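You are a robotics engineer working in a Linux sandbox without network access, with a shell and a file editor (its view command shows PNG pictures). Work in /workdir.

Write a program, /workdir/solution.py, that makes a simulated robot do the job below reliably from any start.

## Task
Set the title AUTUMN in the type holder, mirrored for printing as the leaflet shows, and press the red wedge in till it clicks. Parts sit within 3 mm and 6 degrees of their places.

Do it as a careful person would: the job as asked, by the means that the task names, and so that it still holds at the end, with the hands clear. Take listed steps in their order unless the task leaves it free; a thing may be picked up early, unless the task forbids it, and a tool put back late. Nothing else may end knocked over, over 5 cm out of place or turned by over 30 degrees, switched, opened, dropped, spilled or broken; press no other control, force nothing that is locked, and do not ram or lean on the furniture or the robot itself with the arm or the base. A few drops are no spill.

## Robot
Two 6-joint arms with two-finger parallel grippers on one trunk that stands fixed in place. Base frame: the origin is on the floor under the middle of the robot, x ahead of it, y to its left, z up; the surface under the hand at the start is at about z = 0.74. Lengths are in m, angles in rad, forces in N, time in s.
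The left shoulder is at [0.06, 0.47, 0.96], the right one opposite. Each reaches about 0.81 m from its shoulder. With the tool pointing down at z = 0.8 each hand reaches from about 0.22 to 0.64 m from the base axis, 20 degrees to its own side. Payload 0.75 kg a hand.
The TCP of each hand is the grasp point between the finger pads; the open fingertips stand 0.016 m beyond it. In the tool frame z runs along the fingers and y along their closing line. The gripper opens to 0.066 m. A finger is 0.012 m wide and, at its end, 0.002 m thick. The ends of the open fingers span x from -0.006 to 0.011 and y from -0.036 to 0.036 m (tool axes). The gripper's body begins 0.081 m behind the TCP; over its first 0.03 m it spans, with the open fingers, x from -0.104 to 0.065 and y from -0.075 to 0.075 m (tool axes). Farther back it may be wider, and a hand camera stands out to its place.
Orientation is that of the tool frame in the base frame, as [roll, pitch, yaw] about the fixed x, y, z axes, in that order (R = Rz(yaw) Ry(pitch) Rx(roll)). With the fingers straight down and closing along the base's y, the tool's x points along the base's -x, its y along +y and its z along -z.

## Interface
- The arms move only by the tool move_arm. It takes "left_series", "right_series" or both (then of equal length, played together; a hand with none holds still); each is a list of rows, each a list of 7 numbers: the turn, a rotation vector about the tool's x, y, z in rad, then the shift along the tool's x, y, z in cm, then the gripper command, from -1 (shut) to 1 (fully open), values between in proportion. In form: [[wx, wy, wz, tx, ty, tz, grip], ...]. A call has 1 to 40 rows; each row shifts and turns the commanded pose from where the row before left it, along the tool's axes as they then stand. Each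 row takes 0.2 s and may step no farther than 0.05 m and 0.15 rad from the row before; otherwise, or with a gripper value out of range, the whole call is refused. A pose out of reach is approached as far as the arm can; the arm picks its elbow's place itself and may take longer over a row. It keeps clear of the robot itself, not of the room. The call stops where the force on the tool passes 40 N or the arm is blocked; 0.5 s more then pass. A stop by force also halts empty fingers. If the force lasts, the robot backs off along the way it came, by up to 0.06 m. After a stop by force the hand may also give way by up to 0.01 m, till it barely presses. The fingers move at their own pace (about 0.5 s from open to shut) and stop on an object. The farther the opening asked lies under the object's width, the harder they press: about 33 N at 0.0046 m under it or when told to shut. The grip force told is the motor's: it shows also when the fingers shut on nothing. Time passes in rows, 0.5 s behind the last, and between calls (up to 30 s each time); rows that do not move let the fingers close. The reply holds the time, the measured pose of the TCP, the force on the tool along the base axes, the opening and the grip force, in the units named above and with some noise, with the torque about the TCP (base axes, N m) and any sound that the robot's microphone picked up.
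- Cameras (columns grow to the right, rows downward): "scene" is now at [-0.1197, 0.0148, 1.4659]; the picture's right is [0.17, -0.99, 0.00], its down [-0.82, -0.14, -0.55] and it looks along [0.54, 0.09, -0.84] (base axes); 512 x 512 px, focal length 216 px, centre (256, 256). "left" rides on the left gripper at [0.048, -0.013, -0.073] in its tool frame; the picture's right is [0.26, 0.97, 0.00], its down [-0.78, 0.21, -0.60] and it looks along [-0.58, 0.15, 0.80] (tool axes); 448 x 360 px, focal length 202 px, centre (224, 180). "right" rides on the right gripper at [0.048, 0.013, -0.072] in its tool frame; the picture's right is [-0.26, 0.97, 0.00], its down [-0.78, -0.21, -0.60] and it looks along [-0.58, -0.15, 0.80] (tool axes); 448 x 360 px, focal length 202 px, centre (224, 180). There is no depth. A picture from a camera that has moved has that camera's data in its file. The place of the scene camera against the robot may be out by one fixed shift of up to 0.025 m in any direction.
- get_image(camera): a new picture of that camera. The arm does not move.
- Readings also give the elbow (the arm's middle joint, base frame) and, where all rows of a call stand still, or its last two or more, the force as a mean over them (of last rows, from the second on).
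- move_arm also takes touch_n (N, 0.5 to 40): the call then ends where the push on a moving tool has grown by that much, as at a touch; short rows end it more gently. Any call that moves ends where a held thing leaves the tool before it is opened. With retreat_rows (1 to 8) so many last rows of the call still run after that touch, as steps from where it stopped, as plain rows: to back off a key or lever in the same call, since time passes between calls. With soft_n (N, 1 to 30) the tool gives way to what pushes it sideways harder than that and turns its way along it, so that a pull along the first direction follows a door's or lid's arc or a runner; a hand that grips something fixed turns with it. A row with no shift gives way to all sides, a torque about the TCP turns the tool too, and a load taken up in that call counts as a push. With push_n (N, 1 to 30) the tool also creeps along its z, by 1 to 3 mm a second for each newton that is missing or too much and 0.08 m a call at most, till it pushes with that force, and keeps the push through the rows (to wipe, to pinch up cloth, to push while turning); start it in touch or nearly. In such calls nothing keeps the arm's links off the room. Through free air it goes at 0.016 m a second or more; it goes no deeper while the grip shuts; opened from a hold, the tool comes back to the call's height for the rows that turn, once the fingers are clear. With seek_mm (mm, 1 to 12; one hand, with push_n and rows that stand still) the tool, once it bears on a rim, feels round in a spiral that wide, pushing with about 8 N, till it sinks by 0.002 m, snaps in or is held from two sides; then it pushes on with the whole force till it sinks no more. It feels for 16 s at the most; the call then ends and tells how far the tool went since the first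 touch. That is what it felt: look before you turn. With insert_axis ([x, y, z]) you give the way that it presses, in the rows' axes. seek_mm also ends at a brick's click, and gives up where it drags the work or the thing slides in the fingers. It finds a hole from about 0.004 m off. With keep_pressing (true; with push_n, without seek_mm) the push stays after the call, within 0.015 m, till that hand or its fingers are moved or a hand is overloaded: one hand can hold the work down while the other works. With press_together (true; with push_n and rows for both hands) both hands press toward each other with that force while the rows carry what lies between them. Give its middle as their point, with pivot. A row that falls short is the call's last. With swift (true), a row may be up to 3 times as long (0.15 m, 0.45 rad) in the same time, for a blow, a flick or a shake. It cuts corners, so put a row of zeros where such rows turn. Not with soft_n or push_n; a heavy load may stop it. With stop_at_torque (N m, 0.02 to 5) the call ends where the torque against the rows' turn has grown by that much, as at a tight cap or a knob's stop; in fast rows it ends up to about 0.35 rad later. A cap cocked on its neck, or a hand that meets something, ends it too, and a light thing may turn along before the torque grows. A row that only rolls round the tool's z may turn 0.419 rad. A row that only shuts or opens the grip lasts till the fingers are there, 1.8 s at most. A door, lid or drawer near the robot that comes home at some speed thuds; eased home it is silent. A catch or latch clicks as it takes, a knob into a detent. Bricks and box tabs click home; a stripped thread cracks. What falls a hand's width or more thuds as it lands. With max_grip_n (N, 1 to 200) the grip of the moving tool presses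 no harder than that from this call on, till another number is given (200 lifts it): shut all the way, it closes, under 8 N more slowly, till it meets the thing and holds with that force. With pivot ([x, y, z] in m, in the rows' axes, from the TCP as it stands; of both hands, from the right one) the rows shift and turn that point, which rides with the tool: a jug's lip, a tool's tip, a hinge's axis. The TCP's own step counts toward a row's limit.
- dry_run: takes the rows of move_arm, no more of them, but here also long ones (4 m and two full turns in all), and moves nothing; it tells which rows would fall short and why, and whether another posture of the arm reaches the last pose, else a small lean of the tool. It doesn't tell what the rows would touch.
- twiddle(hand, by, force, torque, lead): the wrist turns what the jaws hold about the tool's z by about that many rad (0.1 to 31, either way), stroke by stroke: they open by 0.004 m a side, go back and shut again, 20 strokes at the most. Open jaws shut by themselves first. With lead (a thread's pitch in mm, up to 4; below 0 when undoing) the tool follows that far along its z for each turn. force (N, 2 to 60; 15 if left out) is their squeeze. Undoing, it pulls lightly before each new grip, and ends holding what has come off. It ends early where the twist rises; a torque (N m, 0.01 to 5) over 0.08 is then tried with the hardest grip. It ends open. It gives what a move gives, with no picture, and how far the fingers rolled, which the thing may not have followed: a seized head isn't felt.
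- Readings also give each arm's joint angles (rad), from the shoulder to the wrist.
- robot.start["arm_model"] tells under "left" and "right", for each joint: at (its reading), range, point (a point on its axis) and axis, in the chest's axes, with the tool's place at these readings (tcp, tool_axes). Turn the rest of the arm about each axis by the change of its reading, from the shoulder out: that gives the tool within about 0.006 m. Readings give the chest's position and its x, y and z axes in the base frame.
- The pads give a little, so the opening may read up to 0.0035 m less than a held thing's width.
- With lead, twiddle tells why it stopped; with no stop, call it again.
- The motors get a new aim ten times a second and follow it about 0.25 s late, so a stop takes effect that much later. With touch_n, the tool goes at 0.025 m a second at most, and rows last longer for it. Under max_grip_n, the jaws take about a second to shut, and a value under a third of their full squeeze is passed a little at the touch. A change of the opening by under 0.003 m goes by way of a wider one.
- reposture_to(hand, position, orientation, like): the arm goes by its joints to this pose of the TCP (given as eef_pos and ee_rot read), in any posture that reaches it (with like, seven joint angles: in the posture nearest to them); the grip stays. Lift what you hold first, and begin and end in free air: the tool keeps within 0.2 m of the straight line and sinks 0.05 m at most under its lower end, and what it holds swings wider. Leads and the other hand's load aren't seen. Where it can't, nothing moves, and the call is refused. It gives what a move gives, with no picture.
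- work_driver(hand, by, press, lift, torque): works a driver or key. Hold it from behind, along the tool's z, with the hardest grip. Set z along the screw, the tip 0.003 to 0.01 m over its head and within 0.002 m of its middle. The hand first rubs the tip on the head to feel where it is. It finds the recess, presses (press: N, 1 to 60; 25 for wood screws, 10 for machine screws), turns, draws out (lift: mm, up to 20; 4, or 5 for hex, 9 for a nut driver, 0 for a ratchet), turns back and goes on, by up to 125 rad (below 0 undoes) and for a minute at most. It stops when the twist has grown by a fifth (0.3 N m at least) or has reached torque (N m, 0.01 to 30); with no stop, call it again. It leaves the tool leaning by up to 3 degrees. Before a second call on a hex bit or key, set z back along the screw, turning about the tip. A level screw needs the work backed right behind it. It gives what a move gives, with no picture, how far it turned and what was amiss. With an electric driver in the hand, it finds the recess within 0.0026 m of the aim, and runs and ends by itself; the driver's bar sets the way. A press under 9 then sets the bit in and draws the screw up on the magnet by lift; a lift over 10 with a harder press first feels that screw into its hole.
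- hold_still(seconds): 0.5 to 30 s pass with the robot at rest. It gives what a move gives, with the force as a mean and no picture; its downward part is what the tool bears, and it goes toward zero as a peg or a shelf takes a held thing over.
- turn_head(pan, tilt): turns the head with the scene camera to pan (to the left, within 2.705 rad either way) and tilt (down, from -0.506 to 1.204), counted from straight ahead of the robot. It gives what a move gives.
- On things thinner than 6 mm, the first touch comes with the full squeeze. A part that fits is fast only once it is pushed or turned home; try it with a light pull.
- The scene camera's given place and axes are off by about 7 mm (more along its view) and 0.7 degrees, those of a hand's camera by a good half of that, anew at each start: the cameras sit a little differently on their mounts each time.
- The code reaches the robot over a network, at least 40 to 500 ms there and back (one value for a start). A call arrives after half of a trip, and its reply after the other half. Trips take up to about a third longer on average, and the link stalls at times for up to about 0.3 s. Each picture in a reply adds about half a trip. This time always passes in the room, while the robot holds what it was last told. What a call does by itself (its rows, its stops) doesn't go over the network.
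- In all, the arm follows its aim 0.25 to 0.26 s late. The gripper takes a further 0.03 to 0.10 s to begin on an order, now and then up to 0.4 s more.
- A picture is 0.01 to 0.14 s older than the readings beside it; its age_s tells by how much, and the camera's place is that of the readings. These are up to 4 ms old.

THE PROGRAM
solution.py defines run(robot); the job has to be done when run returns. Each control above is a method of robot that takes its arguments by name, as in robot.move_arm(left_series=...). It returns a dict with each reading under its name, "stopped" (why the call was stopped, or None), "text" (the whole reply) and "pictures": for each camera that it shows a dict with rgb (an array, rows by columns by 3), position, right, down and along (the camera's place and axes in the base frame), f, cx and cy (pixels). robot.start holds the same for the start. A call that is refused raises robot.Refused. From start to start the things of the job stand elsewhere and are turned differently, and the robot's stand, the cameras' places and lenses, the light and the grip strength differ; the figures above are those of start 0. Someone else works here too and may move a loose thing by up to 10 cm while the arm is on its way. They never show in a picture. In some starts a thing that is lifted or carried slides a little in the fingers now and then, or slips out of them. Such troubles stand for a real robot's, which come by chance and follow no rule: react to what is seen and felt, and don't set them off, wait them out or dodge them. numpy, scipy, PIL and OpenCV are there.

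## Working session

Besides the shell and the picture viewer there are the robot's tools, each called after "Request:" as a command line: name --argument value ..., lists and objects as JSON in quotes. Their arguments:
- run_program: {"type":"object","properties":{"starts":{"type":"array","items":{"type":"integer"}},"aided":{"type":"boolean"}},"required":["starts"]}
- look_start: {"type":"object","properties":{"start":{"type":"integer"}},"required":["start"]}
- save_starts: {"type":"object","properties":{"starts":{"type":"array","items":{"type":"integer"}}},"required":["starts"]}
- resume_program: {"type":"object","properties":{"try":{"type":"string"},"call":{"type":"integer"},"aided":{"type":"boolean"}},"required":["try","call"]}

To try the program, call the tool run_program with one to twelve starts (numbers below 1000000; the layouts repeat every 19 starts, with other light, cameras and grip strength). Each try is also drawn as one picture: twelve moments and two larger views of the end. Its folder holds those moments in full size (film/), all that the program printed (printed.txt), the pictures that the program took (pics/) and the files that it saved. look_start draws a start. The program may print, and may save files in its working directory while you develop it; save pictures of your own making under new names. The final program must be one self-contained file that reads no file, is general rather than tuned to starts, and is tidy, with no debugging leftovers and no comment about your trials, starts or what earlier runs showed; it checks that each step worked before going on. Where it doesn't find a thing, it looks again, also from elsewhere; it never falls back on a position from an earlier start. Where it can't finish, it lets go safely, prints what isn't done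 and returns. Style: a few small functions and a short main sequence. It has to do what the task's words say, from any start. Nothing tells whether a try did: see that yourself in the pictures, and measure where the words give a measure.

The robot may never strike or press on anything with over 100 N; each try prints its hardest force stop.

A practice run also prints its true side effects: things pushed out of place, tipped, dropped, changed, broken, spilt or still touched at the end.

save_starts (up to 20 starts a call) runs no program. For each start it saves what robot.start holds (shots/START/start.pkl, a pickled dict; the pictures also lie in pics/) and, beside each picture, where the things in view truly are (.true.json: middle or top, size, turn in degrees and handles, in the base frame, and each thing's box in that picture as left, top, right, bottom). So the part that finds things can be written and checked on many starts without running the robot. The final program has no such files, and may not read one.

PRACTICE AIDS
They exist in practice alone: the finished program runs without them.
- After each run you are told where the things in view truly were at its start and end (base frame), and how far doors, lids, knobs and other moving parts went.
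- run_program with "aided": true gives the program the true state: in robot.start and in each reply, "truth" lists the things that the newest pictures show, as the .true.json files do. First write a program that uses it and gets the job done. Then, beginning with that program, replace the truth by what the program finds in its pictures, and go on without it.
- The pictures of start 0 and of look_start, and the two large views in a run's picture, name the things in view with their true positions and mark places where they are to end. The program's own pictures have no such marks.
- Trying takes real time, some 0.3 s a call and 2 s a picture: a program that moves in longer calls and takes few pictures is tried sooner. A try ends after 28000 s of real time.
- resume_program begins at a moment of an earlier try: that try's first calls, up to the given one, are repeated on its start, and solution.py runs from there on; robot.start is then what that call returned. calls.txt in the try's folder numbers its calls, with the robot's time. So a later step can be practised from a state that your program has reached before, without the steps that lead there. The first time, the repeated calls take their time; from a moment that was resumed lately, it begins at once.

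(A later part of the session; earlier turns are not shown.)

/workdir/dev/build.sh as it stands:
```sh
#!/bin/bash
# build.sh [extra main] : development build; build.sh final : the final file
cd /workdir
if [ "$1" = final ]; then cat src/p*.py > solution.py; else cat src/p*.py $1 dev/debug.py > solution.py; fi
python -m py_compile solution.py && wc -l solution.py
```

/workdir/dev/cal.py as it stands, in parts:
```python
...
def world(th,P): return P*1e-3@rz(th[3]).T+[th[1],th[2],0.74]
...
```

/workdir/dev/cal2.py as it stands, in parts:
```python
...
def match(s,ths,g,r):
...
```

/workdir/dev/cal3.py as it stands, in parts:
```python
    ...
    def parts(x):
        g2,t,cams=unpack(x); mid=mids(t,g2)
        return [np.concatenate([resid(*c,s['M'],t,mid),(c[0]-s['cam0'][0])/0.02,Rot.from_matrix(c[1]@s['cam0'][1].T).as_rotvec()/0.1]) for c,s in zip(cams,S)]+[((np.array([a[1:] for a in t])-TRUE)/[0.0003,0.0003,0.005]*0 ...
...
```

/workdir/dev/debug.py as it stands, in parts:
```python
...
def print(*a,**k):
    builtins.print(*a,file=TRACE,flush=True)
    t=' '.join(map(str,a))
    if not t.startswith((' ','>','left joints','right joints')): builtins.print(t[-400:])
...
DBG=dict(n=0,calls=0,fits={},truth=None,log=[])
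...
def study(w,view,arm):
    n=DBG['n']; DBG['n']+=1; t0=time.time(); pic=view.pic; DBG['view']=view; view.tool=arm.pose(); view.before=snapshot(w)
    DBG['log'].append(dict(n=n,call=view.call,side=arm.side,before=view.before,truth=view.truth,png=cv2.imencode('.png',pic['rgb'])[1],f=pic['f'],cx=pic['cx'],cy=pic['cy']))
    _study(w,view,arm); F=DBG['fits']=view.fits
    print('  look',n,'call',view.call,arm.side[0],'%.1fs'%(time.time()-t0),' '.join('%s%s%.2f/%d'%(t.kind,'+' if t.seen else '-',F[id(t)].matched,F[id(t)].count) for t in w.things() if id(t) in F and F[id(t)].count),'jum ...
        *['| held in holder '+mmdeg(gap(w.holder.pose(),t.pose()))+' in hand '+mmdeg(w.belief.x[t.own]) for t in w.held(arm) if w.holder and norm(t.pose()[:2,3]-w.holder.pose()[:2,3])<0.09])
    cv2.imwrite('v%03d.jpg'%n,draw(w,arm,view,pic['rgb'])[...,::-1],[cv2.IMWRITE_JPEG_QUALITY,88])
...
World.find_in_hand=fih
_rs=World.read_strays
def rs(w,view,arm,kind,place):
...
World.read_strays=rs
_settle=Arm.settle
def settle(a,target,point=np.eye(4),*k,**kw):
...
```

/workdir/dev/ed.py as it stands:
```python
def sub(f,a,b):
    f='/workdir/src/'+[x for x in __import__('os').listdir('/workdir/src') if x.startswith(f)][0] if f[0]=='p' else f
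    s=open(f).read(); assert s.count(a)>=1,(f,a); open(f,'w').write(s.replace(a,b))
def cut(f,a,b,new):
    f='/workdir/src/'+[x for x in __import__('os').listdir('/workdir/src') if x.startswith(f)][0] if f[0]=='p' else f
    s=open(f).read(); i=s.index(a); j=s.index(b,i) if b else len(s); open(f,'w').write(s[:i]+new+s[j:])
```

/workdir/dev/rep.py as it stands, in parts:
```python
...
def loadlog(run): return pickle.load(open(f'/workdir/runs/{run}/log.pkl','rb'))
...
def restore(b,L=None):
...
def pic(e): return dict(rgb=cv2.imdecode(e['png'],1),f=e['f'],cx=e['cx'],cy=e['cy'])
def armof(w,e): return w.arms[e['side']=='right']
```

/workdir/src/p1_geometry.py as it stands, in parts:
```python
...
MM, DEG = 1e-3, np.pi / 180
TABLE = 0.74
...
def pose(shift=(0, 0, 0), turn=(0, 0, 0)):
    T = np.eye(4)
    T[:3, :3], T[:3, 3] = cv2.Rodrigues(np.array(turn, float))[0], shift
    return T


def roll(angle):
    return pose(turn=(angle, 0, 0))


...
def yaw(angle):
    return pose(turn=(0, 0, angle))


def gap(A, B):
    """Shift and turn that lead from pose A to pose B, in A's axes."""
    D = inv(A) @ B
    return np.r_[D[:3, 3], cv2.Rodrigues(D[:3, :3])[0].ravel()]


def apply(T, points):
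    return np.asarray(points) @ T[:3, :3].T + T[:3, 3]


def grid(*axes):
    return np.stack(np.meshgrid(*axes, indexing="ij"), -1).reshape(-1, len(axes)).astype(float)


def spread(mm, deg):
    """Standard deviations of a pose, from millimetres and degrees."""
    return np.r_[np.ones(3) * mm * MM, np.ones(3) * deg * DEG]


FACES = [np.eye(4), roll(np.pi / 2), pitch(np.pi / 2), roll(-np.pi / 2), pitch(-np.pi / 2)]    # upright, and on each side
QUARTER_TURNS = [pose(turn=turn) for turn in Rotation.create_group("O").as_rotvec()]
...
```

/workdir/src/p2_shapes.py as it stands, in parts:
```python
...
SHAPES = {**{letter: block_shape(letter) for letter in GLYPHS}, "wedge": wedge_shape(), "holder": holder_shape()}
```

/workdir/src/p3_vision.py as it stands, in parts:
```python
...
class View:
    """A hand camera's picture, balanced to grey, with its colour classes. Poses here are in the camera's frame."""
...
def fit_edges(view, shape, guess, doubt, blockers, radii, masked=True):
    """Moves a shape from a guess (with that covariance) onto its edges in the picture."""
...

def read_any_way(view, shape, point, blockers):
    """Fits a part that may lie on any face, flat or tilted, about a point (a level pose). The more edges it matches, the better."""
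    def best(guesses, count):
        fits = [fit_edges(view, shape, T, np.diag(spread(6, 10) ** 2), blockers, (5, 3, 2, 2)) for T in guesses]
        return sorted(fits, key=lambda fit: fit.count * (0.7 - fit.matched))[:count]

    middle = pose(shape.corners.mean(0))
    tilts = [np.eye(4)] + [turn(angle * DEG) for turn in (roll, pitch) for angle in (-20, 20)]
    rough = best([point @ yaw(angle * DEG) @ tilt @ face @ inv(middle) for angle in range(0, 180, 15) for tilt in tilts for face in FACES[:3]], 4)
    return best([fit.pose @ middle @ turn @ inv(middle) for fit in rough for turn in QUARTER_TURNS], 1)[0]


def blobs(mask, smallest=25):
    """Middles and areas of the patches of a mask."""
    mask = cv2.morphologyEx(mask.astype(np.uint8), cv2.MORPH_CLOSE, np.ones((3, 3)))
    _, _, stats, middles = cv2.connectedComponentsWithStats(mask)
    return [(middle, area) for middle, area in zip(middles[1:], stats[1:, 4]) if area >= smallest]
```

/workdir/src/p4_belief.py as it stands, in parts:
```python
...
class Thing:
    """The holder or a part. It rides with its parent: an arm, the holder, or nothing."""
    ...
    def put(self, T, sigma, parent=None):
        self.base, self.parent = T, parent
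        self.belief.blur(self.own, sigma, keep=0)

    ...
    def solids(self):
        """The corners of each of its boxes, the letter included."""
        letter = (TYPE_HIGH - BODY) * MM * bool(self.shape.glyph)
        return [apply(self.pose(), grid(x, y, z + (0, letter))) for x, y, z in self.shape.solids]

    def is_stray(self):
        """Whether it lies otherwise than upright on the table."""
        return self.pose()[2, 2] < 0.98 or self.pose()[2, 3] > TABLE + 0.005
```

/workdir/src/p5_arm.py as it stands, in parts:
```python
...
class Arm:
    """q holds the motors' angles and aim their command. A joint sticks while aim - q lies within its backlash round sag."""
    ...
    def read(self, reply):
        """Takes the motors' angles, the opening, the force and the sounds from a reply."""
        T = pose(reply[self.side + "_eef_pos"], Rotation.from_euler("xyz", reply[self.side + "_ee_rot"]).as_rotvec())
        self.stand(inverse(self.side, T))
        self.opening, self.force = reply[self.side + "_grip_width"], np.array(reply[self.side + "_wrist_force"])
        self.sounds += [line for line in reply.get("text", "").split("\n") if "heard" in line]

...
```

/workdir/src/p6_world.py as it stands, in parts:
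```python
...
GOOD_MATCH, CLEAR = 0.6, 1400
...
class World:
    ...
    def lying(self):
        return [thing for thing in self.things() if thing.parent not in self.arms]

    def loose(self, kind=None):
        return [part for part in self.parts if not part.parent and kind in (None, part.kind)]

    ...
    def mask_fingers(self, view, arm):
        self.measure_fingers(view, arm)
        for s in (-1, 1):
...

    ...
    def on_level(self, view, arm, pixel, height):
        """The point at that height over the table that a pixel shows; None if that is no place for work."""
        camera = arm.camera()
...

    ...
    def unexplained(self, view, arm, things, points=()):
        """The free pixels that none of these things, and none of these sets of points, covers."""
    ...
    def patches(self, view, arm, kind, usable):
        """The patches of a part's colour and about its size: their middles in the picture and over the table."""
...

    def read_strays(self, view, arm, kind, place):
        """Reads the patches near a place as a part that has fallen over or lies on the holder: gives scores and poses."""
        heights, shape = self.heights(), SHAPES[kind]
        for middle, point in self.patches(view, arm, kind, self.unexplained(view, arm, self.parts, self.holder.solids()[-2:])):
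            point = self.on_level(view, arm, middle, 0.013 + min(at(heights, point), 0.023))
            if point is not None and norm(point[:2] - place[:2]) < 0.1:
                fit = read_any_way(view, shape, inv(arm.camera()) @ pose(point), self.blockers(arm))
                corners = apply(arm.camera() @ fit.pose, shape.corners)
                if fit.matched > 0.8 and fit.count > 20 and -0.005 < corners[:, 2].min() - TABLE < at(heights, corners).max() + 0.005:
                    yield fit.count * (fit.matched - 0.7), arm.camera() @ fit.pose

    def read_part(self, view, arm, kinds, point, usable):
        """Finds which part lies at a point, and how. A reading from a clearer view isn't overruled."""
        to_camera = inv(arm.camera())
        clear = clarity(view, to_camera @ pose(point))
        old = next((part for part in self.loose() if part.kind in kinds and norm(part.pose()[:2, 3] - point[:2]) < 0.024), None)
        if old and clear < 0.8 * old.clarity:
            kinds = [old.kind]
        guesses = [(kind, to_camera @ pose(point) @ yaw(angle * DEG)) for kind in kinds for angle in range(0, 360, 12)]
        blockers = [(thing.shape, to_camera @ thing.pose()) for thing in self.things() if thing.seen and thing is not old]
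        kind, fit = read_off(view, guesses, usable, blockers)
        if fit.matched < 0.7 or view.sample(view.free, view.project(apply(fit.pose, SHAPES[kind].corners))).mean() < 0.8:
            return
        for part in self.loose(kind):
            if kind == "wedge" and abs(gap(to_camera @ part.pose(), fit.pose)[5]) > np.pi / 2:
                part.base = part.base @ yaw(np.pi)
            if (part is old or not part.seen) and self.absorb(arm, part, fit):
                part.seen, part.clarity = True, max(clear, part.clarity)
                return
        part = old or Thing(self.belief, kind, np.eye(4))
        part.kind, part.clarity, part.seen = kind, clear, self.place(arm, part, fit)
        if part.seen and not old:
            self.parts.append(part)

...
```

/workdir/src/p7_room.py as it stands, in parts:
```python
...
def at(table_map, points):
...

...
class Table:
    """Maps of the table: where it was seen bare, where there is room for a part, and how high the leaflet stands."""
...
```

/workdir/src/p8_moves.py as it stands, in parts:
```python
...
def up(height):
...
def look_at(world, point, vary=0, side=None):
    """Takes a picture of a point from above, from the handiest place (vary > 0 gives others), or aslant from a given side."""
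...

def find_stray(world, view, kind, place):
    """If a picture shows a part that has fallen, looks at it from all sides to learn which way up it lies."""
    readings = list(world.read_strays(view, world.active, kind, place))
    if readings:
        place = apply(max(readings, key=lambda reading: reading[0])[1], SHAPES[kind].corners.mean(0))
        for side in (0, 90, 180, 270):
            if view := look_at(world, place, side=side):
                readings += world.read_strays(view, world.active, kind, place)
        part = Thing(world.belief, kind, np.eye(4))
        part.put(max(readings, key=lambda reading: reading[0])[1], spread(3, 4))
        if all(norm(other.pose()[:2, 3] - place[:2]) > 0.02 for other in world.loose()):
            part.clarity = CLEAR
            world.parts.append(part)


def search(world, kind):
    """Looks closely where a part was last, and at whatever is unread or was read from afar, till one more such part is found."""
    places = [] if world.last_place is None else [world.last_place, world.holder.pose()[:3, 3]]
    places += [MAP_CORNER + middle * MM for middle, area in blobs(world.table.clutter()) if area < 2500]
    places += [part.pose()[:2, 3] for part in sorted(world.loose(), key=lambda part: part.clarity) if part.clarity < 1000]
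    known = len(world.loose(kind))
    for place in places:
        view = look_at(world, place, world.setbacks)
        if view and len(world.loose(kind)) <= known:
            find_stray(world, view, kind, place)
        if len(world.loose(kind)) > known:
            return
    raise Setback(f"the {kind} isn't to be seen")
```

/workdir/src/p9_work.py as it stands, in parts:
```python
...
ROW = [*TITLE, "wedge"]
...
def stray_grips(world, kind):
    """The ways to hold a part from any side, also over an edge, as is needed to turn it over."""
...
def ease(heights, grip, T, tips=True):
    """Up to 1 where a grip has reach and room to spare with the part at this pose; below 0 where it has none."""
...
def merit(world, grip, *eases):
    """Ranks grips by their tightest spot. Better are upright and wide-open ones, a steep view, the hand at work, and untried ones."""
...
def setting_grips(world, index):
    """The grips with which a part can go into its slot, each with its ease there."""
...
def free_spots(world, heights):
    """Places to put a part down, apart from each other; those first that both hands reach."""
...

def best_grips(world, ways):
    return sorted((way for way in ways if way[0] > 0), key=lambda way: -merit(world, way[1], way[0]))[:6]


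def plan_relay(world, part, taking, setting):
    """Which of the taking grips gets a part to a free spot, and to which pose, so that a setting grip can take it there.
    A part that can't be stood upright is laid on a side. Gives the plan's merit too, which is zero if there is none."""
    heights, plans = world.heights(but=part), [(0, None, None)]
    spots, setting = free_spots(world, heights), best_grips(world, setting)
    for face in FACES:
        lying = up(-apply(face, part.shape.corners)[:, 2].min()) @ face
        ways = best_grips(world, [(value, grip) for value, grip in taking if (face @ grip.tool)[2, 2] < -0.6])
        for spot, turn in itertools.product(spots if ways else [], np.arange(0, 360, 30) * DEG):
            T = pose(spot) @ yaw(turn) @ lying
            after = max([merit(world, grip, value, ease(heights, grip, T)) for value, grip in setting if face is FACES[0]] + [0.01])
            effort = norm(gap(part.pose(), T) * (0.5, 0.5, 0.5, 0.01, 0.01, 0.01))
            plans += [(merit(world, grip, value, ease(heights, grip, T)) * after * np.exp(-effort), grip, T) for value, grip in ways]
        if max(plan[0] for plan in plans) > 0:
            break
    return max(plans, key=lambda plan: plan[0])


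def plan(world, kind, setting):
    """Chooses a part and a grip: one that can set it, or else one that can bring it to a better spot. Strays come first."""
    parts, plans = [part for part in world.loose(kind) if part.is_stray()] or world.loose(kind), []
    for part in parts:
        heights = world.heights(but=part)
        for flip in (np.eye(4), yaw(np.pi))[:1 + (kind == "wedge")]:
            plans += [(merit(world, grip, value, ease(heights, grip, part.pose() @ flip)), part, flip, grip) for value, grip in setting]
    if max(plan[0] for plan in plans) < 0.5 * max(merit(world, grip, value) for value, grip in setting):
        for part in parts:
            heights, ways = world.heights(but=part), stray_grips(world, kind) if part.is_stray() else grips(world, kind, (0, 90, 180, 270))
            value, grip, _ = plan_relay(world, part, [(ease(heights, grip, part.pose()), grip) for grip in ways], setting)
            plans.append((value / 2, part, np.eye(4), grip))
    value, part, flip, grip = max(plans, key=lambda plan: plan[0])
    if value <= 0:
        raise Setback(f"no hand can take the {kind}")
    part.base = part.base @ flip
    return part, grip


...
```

View /workdir/pics/a.png

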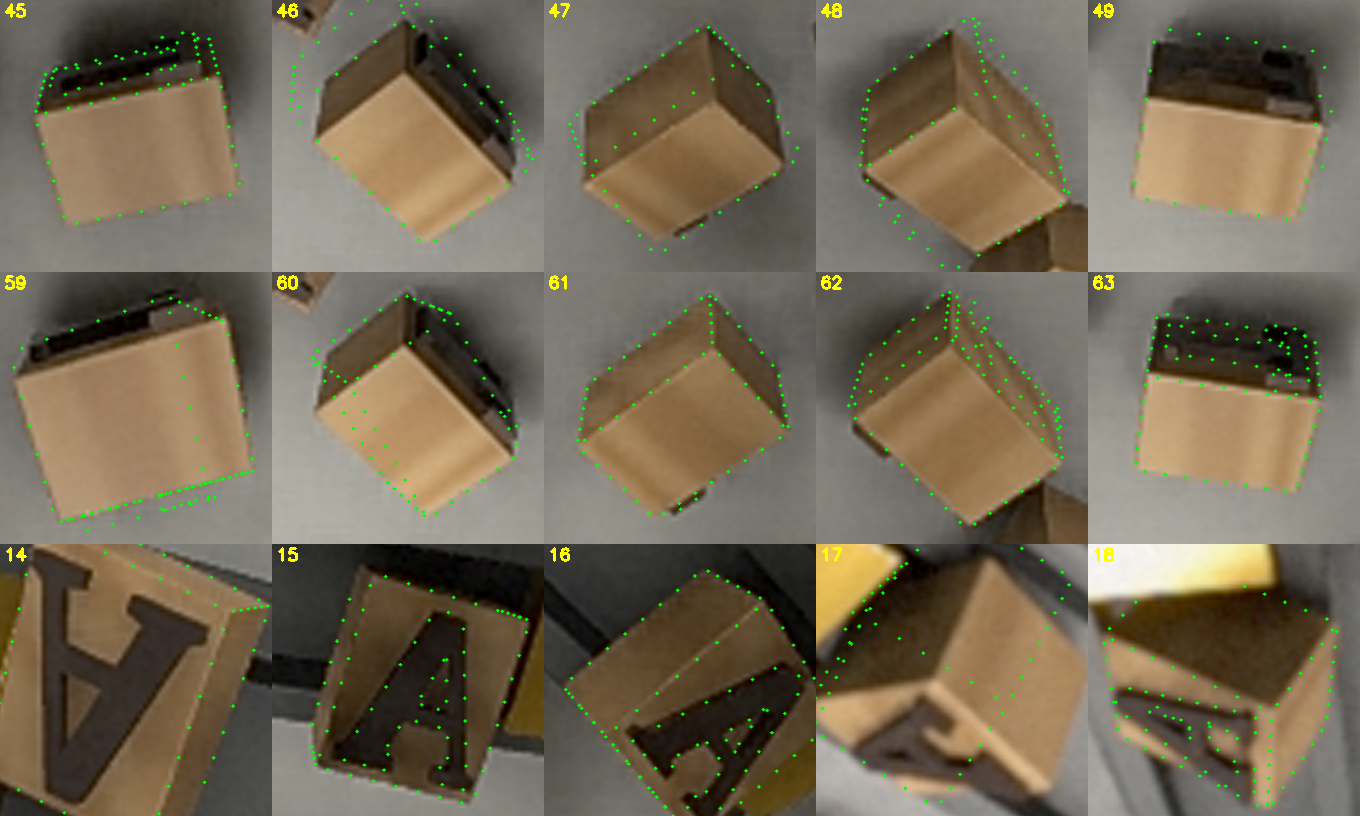

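```bash
cd /workdir && cat > /tmp/e4.py <<'E'
exec(open('dev/ed.py').read())
cut('p3','def read_any_way(','def blobs(','''def fit_in_all(sights, shape, T):
    """Fits a part at about this pose in each (view, camera, blockers). Gives the mean score, and the pose from the best fit."""
    fits = [(fit_edges(view, shape, inv(camera) @ T, np.diag(spread(4, 5 if sights[1:] else 10) ** 2), blockers, (5, 3, 2, 2)), camera)
            for view, camera, blockers in sights]
    fit, camera = max(fits, key=lambda entry: entry[0].matched * (entry[0].count > 20))
    return np.mean([min(fit.count, 50) * (fit.matched - 0.6) for fit, _ in fits]), camera @ fit.pose


def best_in_all(sights, shape, guesses, count):
    return sorted((fit_in_all(sights, shape, T) for T in guesses), key=lambda entry: -entry[0])[:count]


def any_way(shape, point):
    """Poses of a part's box about a point: on each face, flat or tilted."""
    tilts = [np.eye(4)] + [turn(angle * DEG) for turn in (roll, pitch) for angle in (-22, 22)]
    return [pose(point) @ yaw(angle * DEG) @ tilt @ face @ pose(-shape.corners.mean(0))
            for angle in range(0, 180, 15) for tilt in tilts for face in FACES[:3]]


def which_way_up(sights, shape, guesses):
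    """The best of these poses and of their quarter turns, with its score."""
    middle = pose(shape.corners.mean(0))
    for count in (2, 1):
        guesses = [T @ middle @ turn @ inv(middle) for _, T in best_in_all(sights, shape, guesses, count) for turn in QUARTER_TURNS]
    return best_in_all(sights, shape, guesses, 1)[0]


''')
cut('p6','    def read_strays(','    def read_part','''    def sight(self, view, arm):
        return view, arm.camera(), self.blockers(arm)

    def stray_guesses(self, view, arm, kind, place):
        """Poses in which a part that has fallen near a place would suit a patch that nothing accounts for, the best first."""
        heights, guesses = Table().heights(self.lying()), []
        for middle, point in self.patches(view, arm, kind, self.unexplained(view, arm, self.parts, self.holder.solids()[-2:])):
            point = self.on_level(view, arm, middle, 0.012 + min(at(heights, point), 0.023))
            if point is not None and norm(point[:2] - place[:2]) < 0.1:
                guesses += any_way(SHAPES[kind], point)
        return [T for score, T in best_in_all([self.sight(view, arm)], SHAPES[kind], guesses, 4) if score > 4]

''')
cut('p8','def find_stray(','def search(','''def find_stray(world, view, kind, place):
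    """If a picture shows a part that has fallen over or lies on the holder, looks at it from all sides to learn how it lies."""
    shape, sights, guesses = SHAPES[kind], [world.sight(view, world.active)], world.stray_guesses(view, world.active, kind, place)
    if not guesses:
        return
    place = apply(guesses[0], shape.corners.mean(0))
    for side in (0, 90, 180, 270):
        if view := look_at(world, place, side=side):
            sights.append(world.sight(view, world.active))
            guesses += world.stray_guesses(view, world.active, kind, place)
    score, T = which_way_up(sights, shape, guesses)
    if score > 6 and all(norm(other.pose()[:2, 3] - place[:2]) > 0.02 for other in world.loose()):
        part = Thing(world.belief, kind, T)
        part.put(T, spread(3, 4))
        part.clarity = CLEAR
        world.parts.append(part)
        look_at(world, place)


''')
s=open('dev/debug.py').read()
i=s.index('_rs=World.read_strays'); j=s.index('_settle=Arm.settle')
s=s[:i]+'''_rs=World.stray_guesses
def rs(w,view,arm,kind,place):
    out=_rs(w,view,arm,kind,place); print('  strays look',DBG['n']-1,kind,len(out)); return out
World.stray_guesses=rs
_ww=which_way_up
def which_way_up(*a):
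    s,T=_ww(*a); print('  way up %.1f at %s up %s z %s'%(s,T[:3,3],T[2,:3].round(2),T[:3,2].round(2))); return s,T
'''+s[j:]
open('dev/debug.py','w').write(s)
E
python /tmp/e4.py; cat > dev/t35.py <<'E'
# multi-view stray reading on logged look-rounds
exec(open('/workdir/dev/rep.py').read())
import re
for run in sys.argv[1:]:
    L=loadlog(run); kinds={int(m[1]):m[2] for m in re.finditer(r'strays look (\d+) (\w+)',open(f'runs/{run}/trace.txt').read())}
    groups=[]
    for l in open(f'runs/{run}/trace.txt'):
        if l.startswith('> find_stray'): groups.append([])
        m=re.match(r'  strays look (\d+)',l)
        if m: groups[-1].append(int(m[1]))
    for g in [g for g in groups if len(g)>=3][:int(__import__('os').environ.get('N',9))]:
        t0=time.time(); sights=[]; guesses=[]; kind=kinds[g[0]]; shape=SHAPES[kind]; nm='wedge' if kind=='wedge' else f'letter-{kind.lower()}'; cnt=[]
        for n in g:
            e=L['log'][n]; w=restore(e['before'],L); arm=armof(w,e); v=View(pic(e)); w.mask_fingers(v,arm); w.study(v,arm)
            tr=max([t for t in e['truth'] if nm in t['name']],key=lambda t:t.get('tilt',0)+(t['centre'][2]>0.755)*(t['centre'][2]<0.765))
            sights.append(w.sight(v,arm)); gs=w.stray_guesses(v,arm,kind,np.array(tr['centre'])); guesses+=gs; cnt.append(len(gs))
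        if not guesses: print(run,g,'none'); continue
        s,T=which_way_up(sights,shape,guesses); c=apply(T,shape.corners)
        print(run[4:],g[0],kind,cnt,'score %.1f'%s,'low %.1f'%((c[:,2].min()-TABLE)*1e3),'up',T[2,:3].round(2),'z',T[:3,2].round(2),'| true',tr['yaw'],tr.get('tilt'),'%.0fs'%(time.time()-t0),flush=True)
E
(N=7 python dev/t35.py 020_start380001 020_start767678 > /tmp/a.txt 2>&1 & N=14 python dev/t35.py 020_start3 > /tmp/b.txt 2>&1; wait); cat /tmp/a.txt /tmp/b.txt
```

```text
start380001 14 A [3, 4, 2, 4, 3] score 10.8 low 13.5 up [-0.01 -0.46  0.89] z [-0.45  0.09  0.89] | true 81.0 28 10s
start380001 45 T [4, 4, 4, 4, 4] score 13.8 low -1.5 up [ 1.   -0.02  0.  ] z [0. 1. 0.] | true -90.0 90 11s
start380001 59 T [4, 4, 4, 4, 4] score 15.6 low -0.9 up [1.   0.01 0.02] z [-0.01  1.    0.02] | true -90.0 90 11s
start380001 73 T [4, 4, 4, 4, 4] score 15.4 low -0.9 up [1.   0.   0.02] z [0.   1.   0.02] | true -90.0 90 11s
start380001 85 T [4, 4, 4, 4, 4] score 14.0 low -1.2 up [1.   0.01 0.01] z [0.01 1.   0.01] | true -90.0 90 12s
start380001 97 T [4, 4, 4, 4, 4] score 14.6 low -1.1 up [1.   0.01 0.01] z [0.01 1.   0.01] | true -90.0 90 15s
start380001 109 T [4, 4, 4, 4, 4] score 14.5 low -1.1 up [ 1.   -0.    0.01] z [0.01 1.   0.01] | true -90.0 90 16s
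start767678 16 A [4, 4, 2, 4] score 14.9 low 0.6 up [-1.   -0.    0.02] z [-0.88 -0.48  0.02] | true 29.0 90 10s
start767678 26 A [4, 4, 1, 2] score 14.8 low -0.7 up [-1.  0.  0.] z [-0.88 -0.47  0.  ] | true 29.0 90 10s
start767678 36 A [4, 4, 2, 1] score 14.5 low -1.0 up [-1.    0.01  0.  ] z [-0.88 -0.47  0.  ] | true 29.0 90 11s
start767678 46 A [4, 4, 1, 2] score 15.4 low -0.8 up [-1.  0. -0.] z [-0.88 -0.47 -0.  ] | true 29.0 90 10s
start767678 56 A [4, 4, 4, 4] score 15.2 low -0.9 up [-1.  0.  0.] z [-0.88 -0.47  0.  ] | true 29.0 90 9s
start767678 68 A [4, 4, 1, 4] score 15.7 low 0.5 up [-1.   -0.    0.01] z [-0.88 -0.47  0.01] | true 29.0 90 11s
start767678 78 A [4, 4, 3, 2] score 15.4 low -0.5 up [-1. -0.  0.] z [-0.88 -0.47  0.  ] | true 29.0 90 11s
start3 14 A [1, 4, 2, 2, 4] score 12.6 low 16.2 up [-0.02  0.56 -0.83] z [ 0.52 -0.22 -0.83] | true -111.0 34 10s
start3 45 T [4, 4, 2] score 8.8 low 14.1 up [-0.01  0.46  0.89] z [-0.45 -0.11  0.89] | true -77.0 28 6s
start3 57 T [4, 4, 1, 4] score 13.3 low 13.4 up [0.03 0.46 0.89] z [-0.45 -0.07  0.89] | true -77.0 28 8s
start3 68 T [4, 0, 0] score 11.8 low 14.5 up [-0.01  0.47  0.88] z [-0.46 -0.11  0.88] | true -77.0 28 6s
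start3 78 T [4, 4, 0, 4] score 10.5 low 13.3 up [0.11 0.43 0.9 ] z [-0.44  0.03  0.9 ] | true -77.0 28 8s
start3 91 T [4, 2, 3, 4] score 12.5 low 14.8 up [-0.02  0.43  0.9 ] z [-0.42 -0.11  0.9 ] | true -77.0 27 8s
start3 108 T [4, 1, 2] score 11.7 low 15.0 up [-0.02  0.49  0.87] z [-0.48 -0.06  0.87] | true -85.0 29 7s
start3 130 U [3, 1, 1, 4, 0] score 16.0 low 3.6 up [-0.03  0.02 -1.  ] z [-0.02  0.03 -1.  ] | true -90.0 180 13s
start3 142 U [4, 1, 1, 4, 0] score 9.0 low -1.3 up [ 0.29  0.08 -0.95] z [-0.09 -0.29 -0.95] | true -90.0 180 15s
start3 154 U [4, 4, 4, 2, 2] score 14.9 low 2.6 up [ 0.01  0.   -1.  ] z [-0.   -0.01 -1.  ] | true -90.0 180 13s
start3 168 U [4, 4, 4, 4, 2] score 13.8 low 3.3 up [ 0.04 -0.   -1.  ] z [-0.    0.04 -1.  ] | true -90.0 180 14s
start3 180 U [4, 4, 4, 1, 1] score 14.3 low 2.7 up [-0.02 -0.01 -1.  ] z [-0.01 -0.02 -1.  ] | true -90.0 180 15s
start3 197 U [4, 4, 4, 0, 1] score 15.2 low 1.6 up [-0.03 -0.   -1.  ] z [ 0.    0.03 -1.  ] | true -90.0 180 14s
start3 209 U [4, 4, 4, 3, 2] score 14.3 low 1.4 up [-0.02 -0.01 -1.  ] z [ 0.01  0.02 -1.  ] | true -90.0 180 15s
```

```bash
cd /workdir && python - <<'E'
exec(open('dev/ed.py').read())
sub('p3','min(fit.count, 50) * (fit.matched - 0.6)','fit.count * (fit.matched - 0.6)')
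E
(N=4 python dev/t35.py 020_start380001 020_start767678 > /tmp/a.txt 2>&1 & N=11 python dev/t35.py 020_start3 > /tmp/b.txt 2>&1; wait); cat /tmp/a.txt /tmp/b.txt | cut -c1-130
cat > dev/t36.py <<'E'
# can a stray be planned for?  synthetic poses in logged worlds
exec(open('/workdir/dev/rep.py').read())
rng=np.random.default_rng(0)
for run in sys.argv[1:]:
    L=loadlog(run); w=restore(L['log'][7]['before'],L); w.parts=[p for p in w.parts if not p.parent]; w.active=w.arms[0]
    for a in w.arms: a.tried=[]
    res=[]
    for trial in range(24):
        part=w.parts[rng.integers(len(w.parts))]
        if part.kind in 'WV': continue
        h=w.heights(but=part); old=part.pose(); f=rng.integers(1,6); face=(FACES+[roll(np.pi)])[f]
        spots=grid(np.arange(0.28,0.5,0.01),np.arange(-0.22,0.2,0.01),[TABLE]); room=at(cv2.distanceTransform((h==0).astype(np.uint8),cv2.DIST_L2,3),spots)
        spots=spots[(room>24)&(at(w.table.bare,spots)>0)]; s=spots[rng.integers(len(spots))]
        T=pose(s)@yaw(rng.uniform(0,6.3))@face@pose(-part.shape.corners.mean(0)); T=up(TABLE-apply(T,part.shape.corners)[:,2].min())@T
        part.put(T,spread(1,1)); t0=time.time(); steps=''
        for k in range(5):
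            if not part.is_stray(): break
            setting=setting_grips(w,ROW.index(part.kind))
            try: p,g=plan(w,part.kind,setting)
            except Setback: steps+='X'; break
            v,_,spot=plan_relay(w,part,[(1,g)],setting); part.put(spot,spread(1,1)); steps+='u' if spot[2,2]>0.9 else 's'
        res.append(f'{part.kind}{f}:{steps}'); part.put(old,spread(1,1))
    print(run,*res,flush=True)
E
(python dev/t36.py 019_start380001 019_start1022 > /tmp/a.txt 2>&1 & python dev/t36.py 019_start3 019_start767678 > /tmp/b.txt 2>&1; wait); cat /tmp/a.txt /tmp/b.txt
```

```text
start380001 14 A [3, 4, 2, 4, 3] score 15.6 low 13.5 up [-0.01 -0.46  0.89] z [-0.45  0.09  0.89] | true 81.0 28 11s
start380001 45 T [4, 4, 4, 4, 4] score 17.2 low -1.5 up [ 1.   -0.02  0.  ] z [0. 1. 0.] | true -90.0 90 13s
start380001 59 T [4, 4, 4, 4, 4] score 18.6 low -0.9 up [1.   0.01 0.02] z [-0.01  1.    0.02] | true -90.0 90 13s
start380001 73 T [4, 4, 4, 4, 4] score 17.7 low -0.9 up [1.   0.   0.02] z [0.   1.   0.02] | true -90.0 90 13s
start767678 16 A [4, 4, 3, 4] score 17.1 low 0.6 up [-1.   -0.    0.02] z [-0.88 -0.48  0.02] | true 29.0 90 10s
start767678 26 A [4, 4, 1, 3] score 16.8 low -0.7 up [-1.  0.  0.] z [-0.88 -0.47  0.  ] | true 29.0 90 11s
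start767678 36 A [4, 4, 2, 4] score 17.0 low -1.0 up [-1.    0.01  0.  ] z [-0.88 -0.47  0.  ] | true 29.0 90 13s
start767678 46 A [4, 4, 1, 4] score 19.1 low -0.8 up [-1.  0. -0.] z [-0.88 -0.47 -0.  ] | true 29.0 90 12s
start3 14 A [1, 4, 2, 2, 4] score 17.9 low 15.8 up [0.   0.54 0.84] z [-0.51  0.2   0.84] | true -111.0 34 11s
start3 45 T [4, 4, 3] score 12.4 low 14.1 up [-0.01  0.46  0.89] z [-0.45 -0.11  0.89] | true -77.0 28 7s
start3 57 T [4, 4, 1, 4] score 18.1 low 13.4 up [0.03 0.46 0.89] z [-0.45 -0.07  0.89] | true -77.0 28 9s
start3 68 T [4, 0, 0] score 14.8 low 14.5 up [-0.01  0.47  0.88] z [-0.46 -0.11  0.88] | true -77.0 28 7s
start3 78 T [4, 4, 0, 4] score 13.5 low 13.3 up [0.11 0.43 0.9 ] z [-0.44  0.03  0.9 ] | true -77.0 28 10s
start3 91 T [4, 2, 3, 4] score 18.0 low 14.8 up [-0.02  0.43  0.9 ] z [-0.42 -0.11  0.9 ] | true -77.0 27 9s
start3 108 T [4, 1, 2] score 16.4 low 15.0 up [-0.02  0.49  0.87] z [-0.48 -0.06  0.87] | true -85.0 29 8s
start3 130 U [3, 2, 2, 4, 0] score 16.0 low 4.2 up [-0.01 -0.03 -1.  ] z [ 0.03  0.01 -1.  ] | true -90.0 180 15s
start3 142 U [4, 4, 1, 4, 0] score 9.0 low -1.3 up [ 0.29  0.08 -0.95] z [-0.09 -0.29 -0.95] | true -90.0 180 16s
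start3 154 U [4, 4, 4, 3, 3] score 14.9 low 2.6 up [ 0.01  0.   -1.  ] z [-0.   -0.01 -1.  ] | true -90.0 180 13s
start3 168 U [4, 4, 4, 4, 2] score 13.8 low 3.3 up [ 0.04 -0.   -1.  ] z [-0.    0.04 -1.  ] | true -90.0 180 13s
019_start380001 U4:u N1:sssss T5:sssss T4:u N5:sssss M1:su U1:u N3:sssss A1:sssss N4:u U5:sssss U5:sssss U1:sssss U2:u U5:su wedge4:sssss U3:u N5:su N1:sssss
019_start1022 M4:u A1:u M5:su U2:sssss A5:su N3:su U1:sssss U4:sssss U5:su M1:u U4:u U1:u M3:u T1:u U4:su U1:u U5:X A1:u M1:u U2:u
019_start3 wedge4:su U1:sssss T5:su T4:sssss U5:sssss N3:u wedge1:sssss wedge1:u N1:sssss M4:u T3:sssss A5:su A2:u wedge3:u U4:sssss M2:sssss T4:sssss A2:u U4:su wedge3:u
019_start767678 wedge5:sssss U3:sssss T4:u N3:u T1:u T4:u U2:u U4:sssss M5:su M5:su T1:u U3:sssss M1:u A4:u T1:sssss A5:sssss U1:u U1:u T2:u N2:su wedge5:su
```

```bash
cd /workdir && python - <<'E'
exec(open('dev/ed.py').read())
cut('p9','def plan_relay(','def plan(','''def relays(world, part, face, taking, onward):
    """Plans (merit, taking grip, pose) to lay a part on a free spot on one of its faces, where an onward grip can take it."""
    heights, lying = world.heights(but=part), up(-apply(face, part.shape.corners)[:, 2].min()) @ face
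    taking, onward = (sorted(((value, grip) for value, grip in ways if value > 0 and (face @ grip.tool)[2, 2] < -0.6),
                             key=lambda way: -merit(world, way[1], way[0]))[:6] for ways in (taking, onward))
    for spot, turn in itertools.product(free_spots(world, heights) if taking else [], np.arange(0, 360, 30) * DEG):
        T = pose(spot) @ yaw(turn) @ lying
        after = max([merit(world, grip, value, ease(heights, grip, T)) for value, grip in onward] + [0.001])
        effort = norm(gap(part.pose(), T) * (0.5, 0.5, 0.5, 0.01, 0.01, 0.01))
        for value, grip in taking:
            yield merit(world, grip, value, ease(heights, grip, T)) * after * np.exp(-effort), grip, T


def plan_relay(world, part, taking, setting):
    """The best way to stand a part where a setting grip can take it, or else to lay it where it can be stood up."""
    plans = [plan for plan in relays(world, part, FACES[0], taking, setting) if plan[0] > 0]
    if not plans:
        righting = [(1, grip) for grip in stray_grips(world, part.kind) if grip.tool[2, 2] < -0.6]
        plans = [plan for face in FACES[1:] for plan in relays(world, part, face, taking, righting) if plan[0] > 0]
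    return max(plans, key=lambda plan: plan[0], default=(0, None, None))


''')
cut('p9','def best_grips(','def relays(','')
E
(python dev/t36.py 019_start380001 019_start1022 > /tmp/a.txt 2>&1 & python dev/t36.py 019_start3 019_start767678 > /tmp/b.txt 2>&1; wait); cat /tmp/a.txt /tmp/b.txt
```

```text
019_start380001 U4:u N1:su T5:su T4:u N5:su M1:su U1:u N3:su A1:su N4:u U5:su U5:su U1:su U2:u U5:su wedge4:su U3:u N5:su N1:su
019_start1022 M4:u A1:u M5:su U2:su A5:su N3:su U1:su U4:su U5:su M1:u U4:u U1:u M3:u T1:u U4:su U1:u U5:X A1:u M1:u U2:u
019_start3 wedge4:su U1:su T5:su T4:su U5:su N3:u wedge1:su wedge1:u N1:su M4:u T3:su A5:su A2:u wedge3:u U4:su M2:su T4:su A2:u U4:su wedge3:u
019_start767678 wedge5:su U3:su T4:u N3:u T1:u T4:u U2:u U4:su M5:su M5:su T1:u U3:su M1:u A4:u T1:su A5:su U1:u U1:u T2:u N2:su wedge5:su
```

```bash
cd /workdir && dev/build.sh dev/m_drop.py
```

```text
1652 solution.py
```

Request:
run_program --starts '[380001,3,767678,1022]' --aided true

```text
start 380001: the program ran to its end; ended at 2917 s after 1494 calls; force stops 0; side effects: none; picture: runs/021_start380001/film.png
truly, at the start (base frame, m): type holder middle [0.408, -0.037, 0.753], turned 89.0 degrees; letter-a type block middle [0.303, 0.131, 0.752], turned 41.0 degrees; letter-u type block middle [0.435, -0.222, 0.752], turned -142.0 degrees; letter-t type block middle [0.381, -0.194, 0.752], turned -102.0 degrees; letter-u type block middle [0.384, -0.268, 0.752], turned 23.0 degrees; letter-m type block middle [0.285, -0.203, 0.752], turned -161.0 degrees; letter-n type block middle [0.427, 0.131, 0.752], turned -122.0 degrees; locking wedge middle [0.333, 0.061, 0.75], turned -98.0 degrees; letter-v type block middle [0.331, -0.005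, 0.752], turned -95.0 degrees; letter-w type block middle [0.276, -0.067, 0.752], turned -86.0 degrees; stove pillar middle [0.296, -0.381, 0.773], turned -90.0 degrees; type leaflet middle [0.597, -0.126, 0.873], turned -89.0 degrees; stove pillar middle [0.296, -0.427, 0.773], turned -90.0 degrees; tealight middle [0.436, -0.425, 0.747], turned -90.0 degrees; stove pillar middle [0.296, -0.473, 0.773], turned -90.0 degrees; pillar rack middle [0.296, -0.45, 0.746], turned -90.0 degrees
truly, at the end (base frame, m): type holder middle [0.409, -0.036, 0.753], turned 89.0 degrees; letter-a type block middle [0.409, 0.034, 0.766], turned 89.0 degrees; letter-u type block middle [0.409, 0.01, 0.766], turned 89.0 degrees; letter-t type block middle [0.409, -0.012, 0.766], turned 89.0 degrees; letter-u type block middle [0.408, -0.034, 0.766], turned 89.0 degrees; letter-m type block middle [0.408, -0.061, 0.766], turned 89.0 degrees; letter-n type block middle [0.408, -0.09, 0.766], turned 89.0 degrees; locking wedge middle [0.408, -0.11, 0.764], turned 89.0 degrees; stove pillar middle [0.296, -0.381, 0.773], turned -90.0 degrees; stove pillar middle [0.296, -0.427, 0.773], turned -90.0 degrees; stove pillar middle [0.296, -0.473, 0.773], turned -90.0 degrees; pillar rack middle [0.296, -0.45, 0.746], turned -90.0 degrees; seal handle middle [0.296, -0.519, 0.777], turned -90.0 degrees; tealight middle [0.436, -0.425, 0.747], turned -90.0 degrees; door lever middle [0.556, 0.411, 1.021], turned to -0.0 degrees (shut 0.0, open 40.0); square seal head middle [0.311, -0.6, 0.75], turned -78.0 degrees
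truly, parts that move: door turns from 0 (shut) to 100 (open) degrees: 0 at the start, 0 to 0 on the way, 0 at the end; door lever turns from 0 (shut) to 40 (open) degrees: -0 at the start, -0 to -0 on the way, -0 at the end
DROP A holder
Setback: let fall.
Setback: the U isn't where it was.
DROP T table
Setback: let fall.
!! find_in_hand look 62 T False [-0.7 0.1 0.0 0.0 0.0 0.2]
DROP U table
Setback: let fall.
!! find_in_hand look 87 U False [0.9 0.5 -0.0 0.0 0.0 0.6]
DROP N holder
Setback: let fall.
DROP wedge table
Setback: let fall.
Setback: the wedge doesn't go between the rails.
Setback: the wedge doesn't go between the rails.
Not done: the wedge hasn't clicked in.
latched False row AUTUMNw done: calls 1494 looks 300 real 3121s

start 3: the program ran to its end; ended at 2930 s after 1191 calls; force stops 0; side effects: none; picture: runs/021_start3/film.png
truly, at the start (base frame, m): type holder middle [0.481, -0.049, 0.753], turned -86.0 degrees; letter-a type block middle [0.381, -0.097, 0.752], turned -151.0 degrees; letter-u type block middle [0.5, -0.186, 0.752], turned 62.0 degrees; letter-t type block middle [0.387, -0.197, 0.752], turned 38.0 degrees; letter-u type block middle [0.372, 0.047, 0.752], turned 77.0 degrees; letter-m type block middle [0.302, -0.183, 0.752], turned 33.0 degrees; letter-n type block middle [0.341, 0.11, 0.752], turned -32.0 degrees; locking wedge middle [0.41, 0.169, 0.75], turned 99.0 degrees; letter-v type block middle [0.381, -0.005, 0.752], turned -95.0 degrees; letter-w type block middle [0.326, -0.067, 0.752], turned -86.0 degrees; stove pillar middle [0.346, -0.381, 0.773], turned -90.0 degrees; stove pillar middle [0.346, -0.427, 0.773], turned -90.0 degrees; type leaflet middle [0.644, -0.055, 0.873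], turned -88.0 degrees; tealight middle [0.486, -0.425, 0.747], turned -90.0 degrees; stove pillar middle [0.346, -0.473, 0.773], turned -90.0 degrees; pillar rack middle [0.346, -0.45, 0.746], turned -90.0 degrees
truly, at the end (base frame, m): type holder middle [0.482, -0.05, 0.753], turned -86.0 degrees; letter-a type block middle [0.487, -0.121, 0.766], turned -86.0 degrees; letter-u type block middle [0.485, -0.097, 0.766], turned -86.0 degrees; letter-t type block middle [0.484, -0.075, 0.766], turned 94.0 degrees; letter-u type block middle [0.482, -0.053, 0.766], turned -86.0 degrees; letter-m type block middle [0.48, -0.026, 0.766], turned -86.0 degrees; letter-n type block middle [0.479, 0.003, 0.766], turned -86.0 degrees; locking wedge middle [0.32, 0.101, 0.747], turned -89.0 degrees; stove pillar middle [0.346, -0.381, 0.773], turned -90.0 degrees; stove pillar middle [0.346, -0.427, 0.773], turned -90.0 degrees; stove pillar middle [0.346, -0.473, 0.773], turned -90.0 degrees; pillar rack middle [0.346, -0.45, 0.746], turned -90.0 degrees; seal handle middle [0.346, -0.519, 0.777], turned -90.0 degrees; tealight middle [0.486, -0.425, 0.747], turned -90.0 degrees; square seal head middle [0.361, -0.6, 0.75], turned -78.0 degrees; door lever middle [0.606, 0.411, 1.021], turned to -0.0 degrees (shut 0.0, open 40.0)
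truly, parts that move: door lever turns from 0 (shut) to 40 (open) degrees: -0 at the start, -0 to -0 on the way, -0 at the end
DROP A holder
Setback: let fall.
DROP T holder
Setback: let fall.
DROP U table
Setback: let fall.
Setback: the U isn't to be seen.
Setback: the U isn't where it was.
DROP N table
Setback: let fall.
Setback: the N isn't where it was.
Setback: the N isn't where it was.
DROP wedge holder
Setback: let fall.
Setback: the wedge doesn't go between the rails.
Setback: the wedge isn't where it was.
Setback: the wedge and the holder don't both show where they should.
!! find_in_hand look 265 wedge True [-4.5 0.1 3.5 0.1 35.4 0.1]
!! find_in_hand look 267 wedge True [8.4 -0.1 0.8 0.5 -43.8 -0.2]
Setback: the wedge isn't where it was.
Setback: the wedge isn't where it was.
Setback: the wedge doesn't go between the rails.
Setback: the wedge isn't where it was.
Setback: the wedge isn't where it was.
Not done: still to be set: wedge; the wedge isn't pressed in.
latched False row AUTUMN done: calls 1191 looks 343 real 3065s

start 767678: the program ran to its end; ended at 4207 s after 1731 calls; force stops 0; side effects: none; picture: runs/021_start767678/film.png
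truly, at the start (base frame, m): type holder middle [0.534, -0.026, 0.753], turned -95.0 degrees; letter-a type block middle [0.504, 0.121, 0.752], turned -136.0 degrees; letter-u type block middle [0.342, -0.11, 0.752], turned -156.0 degrees; letter-t type block middle [0.502, -0.275, 0.752], turned -94.0 degrees; letter-u type block middle [0.416, 0.146, 0.752], turned -80.0 degrees; letter-m type block middle [0.416, -0.191, 0.752], turned 70.0 degrees; letter-n type block middle [0.41, -0.115, 0.752], turned -139.0 degrees; locking wedge middle [0.48, 0.177, 0.75], turned 81.0 degrees; letter-w type block middle [0.376, -0.017, 0.752], turned -86.0 degrees; letter-v type block middle [0.431, 0.045, 0.752], turned -95.0 degrees; stove pillar middle [0.396, -0.331, 0.773], turned -90.0 degrees; stove pillar middle [0.396, -0.377, 0.773], turned -90.0 degrees; stove pillar middle [0.396, -0.423, 0.773], turned -90.0 degrees
truly, at the end (base frame, m): type holder middle [0.534, -0.027, 0.753], turned -96.0 degrees; letter-a type block middle [0.527, -0.097, 0.766], turned -96.0 degrees; letter-u type block middle [0.529, -0.073, 0.766], turned -96.0 degrees; letter-t type block middle [0.531, -0.051, 0.766], turned -96.0 degrees; letter-u type block middle [0.533, -0.03, 0.766], turned -96.0 degrees; letter-m type block middle [0.536, -0.003, 0.766], turned -96.0 degrees; letter-n type block middle [0.54, 0.026, 0.766], turned -96.0 degrees; locking wedge middle [0.542, 0.046, 0.764], turned 84.0 degrees; stove pillar middle [0.396, -0.377, 0.773], turned -90.0 degrees; stove pillar middle [0.396, -0.331, 0.773], turned -90.0 degrees; stove pillar middle [0.396, -0.423, 0.773], turned -90.0 degrees; seal handle middle [0.396, -0.469, 0.777], turned -90.0 degrees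; pillar rack middle [0.396, -0.4, 0.746], turned -90.0 degrees; tealight middle [0.536, -0.375, 0.747], turned -90.0 degrees; sealing set board middle [0.516, -0.525, 0.747], turned -90.0 degrees; melting spoon middle [0.376, -0.664, 0.748], turned -90.0 degrees
DROP A table
Setback: let fall.
DROP T holder
Setback: let fall.
Setback: the T isn't where it was.
Setback: no hand can take the T.
!! call 220 ["left hand out of reach, approached as far as the arm can: row 1 (row 1: the arm can't take that pose from this posture; short by 0.0 m and 0.052 rad)"]
Setback: the left arm was stopped: out of reach.
DROP U table
Setback: let fall.
DROP N table
Setback: let fall.
Setback: the N isn't where it was.
DROP wedge table
Setback: let fall.
Not done: the wedge hasn't clicked in.
latched False row AUTUMNw done: calls 1731 looks 277 real 4184s

start 1022: the program ran to its end; ended at 1161 s after 546 calls; force stops 0; side effects: none; picture: runs/021_start1022/film.png
truly, at the start (base frame, m): type holder middle [0.54, -0.119, 0.753], turned -89.0 degrees; letter-a type block middle [0.364, 0.052, 0.752], turned -61.0 degrees; letter-u type block middle [0.487, -0.318, 0.752], turned -120.0 degrees; letter-t type block middle [0.427, -0.28, 0.752], turned 60.0 degrees; letter-u type block middle [0.491, 0.03, 0.752], turned 99.0 degrees; letter-m type block middle [0.363, -0.334, 0.752], turned -143.0 degrees; letter-n type block middle [0.463, -0.108, 0.752], turned 0.0 degrees; locking wedge middle [0.553, 0.026, 0.75], turned -15.0 degrees; letter-v type block middle [0.431, -0.055, 0.752], turned -95.0 degrees; letter-w type block middle [0.376, -0.117, 0.752], turned -86.0 degrees; stove pillar middle [0.396, -0.431, 0.773], turned -90.0 degrees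; stove pillar middle [0.396, -0.477, 0.773], turned -90.0 degrees; stove pillar middle [0.396, -0.523, 0.773], turned -90.0 degrees; pillar rack middle [0.396, -0.5, 0.746], turned -90.0 degrees; type leaflet middle [0.693, -0.107, 0.873], turned -91.0 degrees; tealight middle [0.536, -0.475, 0.747], turned -90.0 degrees
truly, at the end (base frame, m): type holder middle [0.54, -0.119, 0.753], turned -89.0 degrees; letter-a type block middle [0.54, -0.189, 0.766], turned -89.0 degrees; letter-u type block middle [0.54, -0.165, 0.766], turned -89.0 degrees; letter-t type block middle [0.54, -0.143, 0.766], turned -89.0 degrees; letter-u type block middle [0.54, -0.121, 0.766], turned -89.0 degrees; letter-m type block middle [0.539, -0.094, 0.766], turned -89.0 degrees; letter-n type block middle [0.539, -0.064, 0.766], turned -90.0 degrees; locking wedge middle [0.539, -0.043, 0.764], turned 91.0 degrees; stove pillar middle [0.396, -0.431, 0.773], turned -90.0 degrees; stove pillar middle [0.396, -0.477, 0.773], turned -90.0 degrees; pillar rack middle [0.396, -0.5, 0.746], turned -90.0 degrees; seal handle middle [0.396, -0.569, 0.777], turned -90.0 degrees; letter-w type block middle [0.376, -0.117, 0.752], turned -85.0 degrees; tealight middle [0.536, -0.475, 0.747], turned -90.0 degrees; door lever middle [0.656, 0.361, 1.021], turned to -0.0 degrees (shut 0.0, open 40.0); letter-v type block middle [0.431, -0.055, 0.752], turned -95.0 degrees
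truly, parts that move: door lever turns from 0 (shut) to 40 (open) degrees: -0 at the start, -0 to -0 on the way, -0 at the end
DROP A table
Setback: let fall.
Setback: the A isn't where it was.
DROP T table
Setback: let fall.
DROP U table
Setback: let fall.
DROP N table
Setback: let fall.
DROP wedge table
Setback: let fall.
!! call 538 ['heard: snap']
AUTUMN is set and the wedge has clicked in.
latched True row AUTUMNw done: calls 546 looks 146 real 1238s
```

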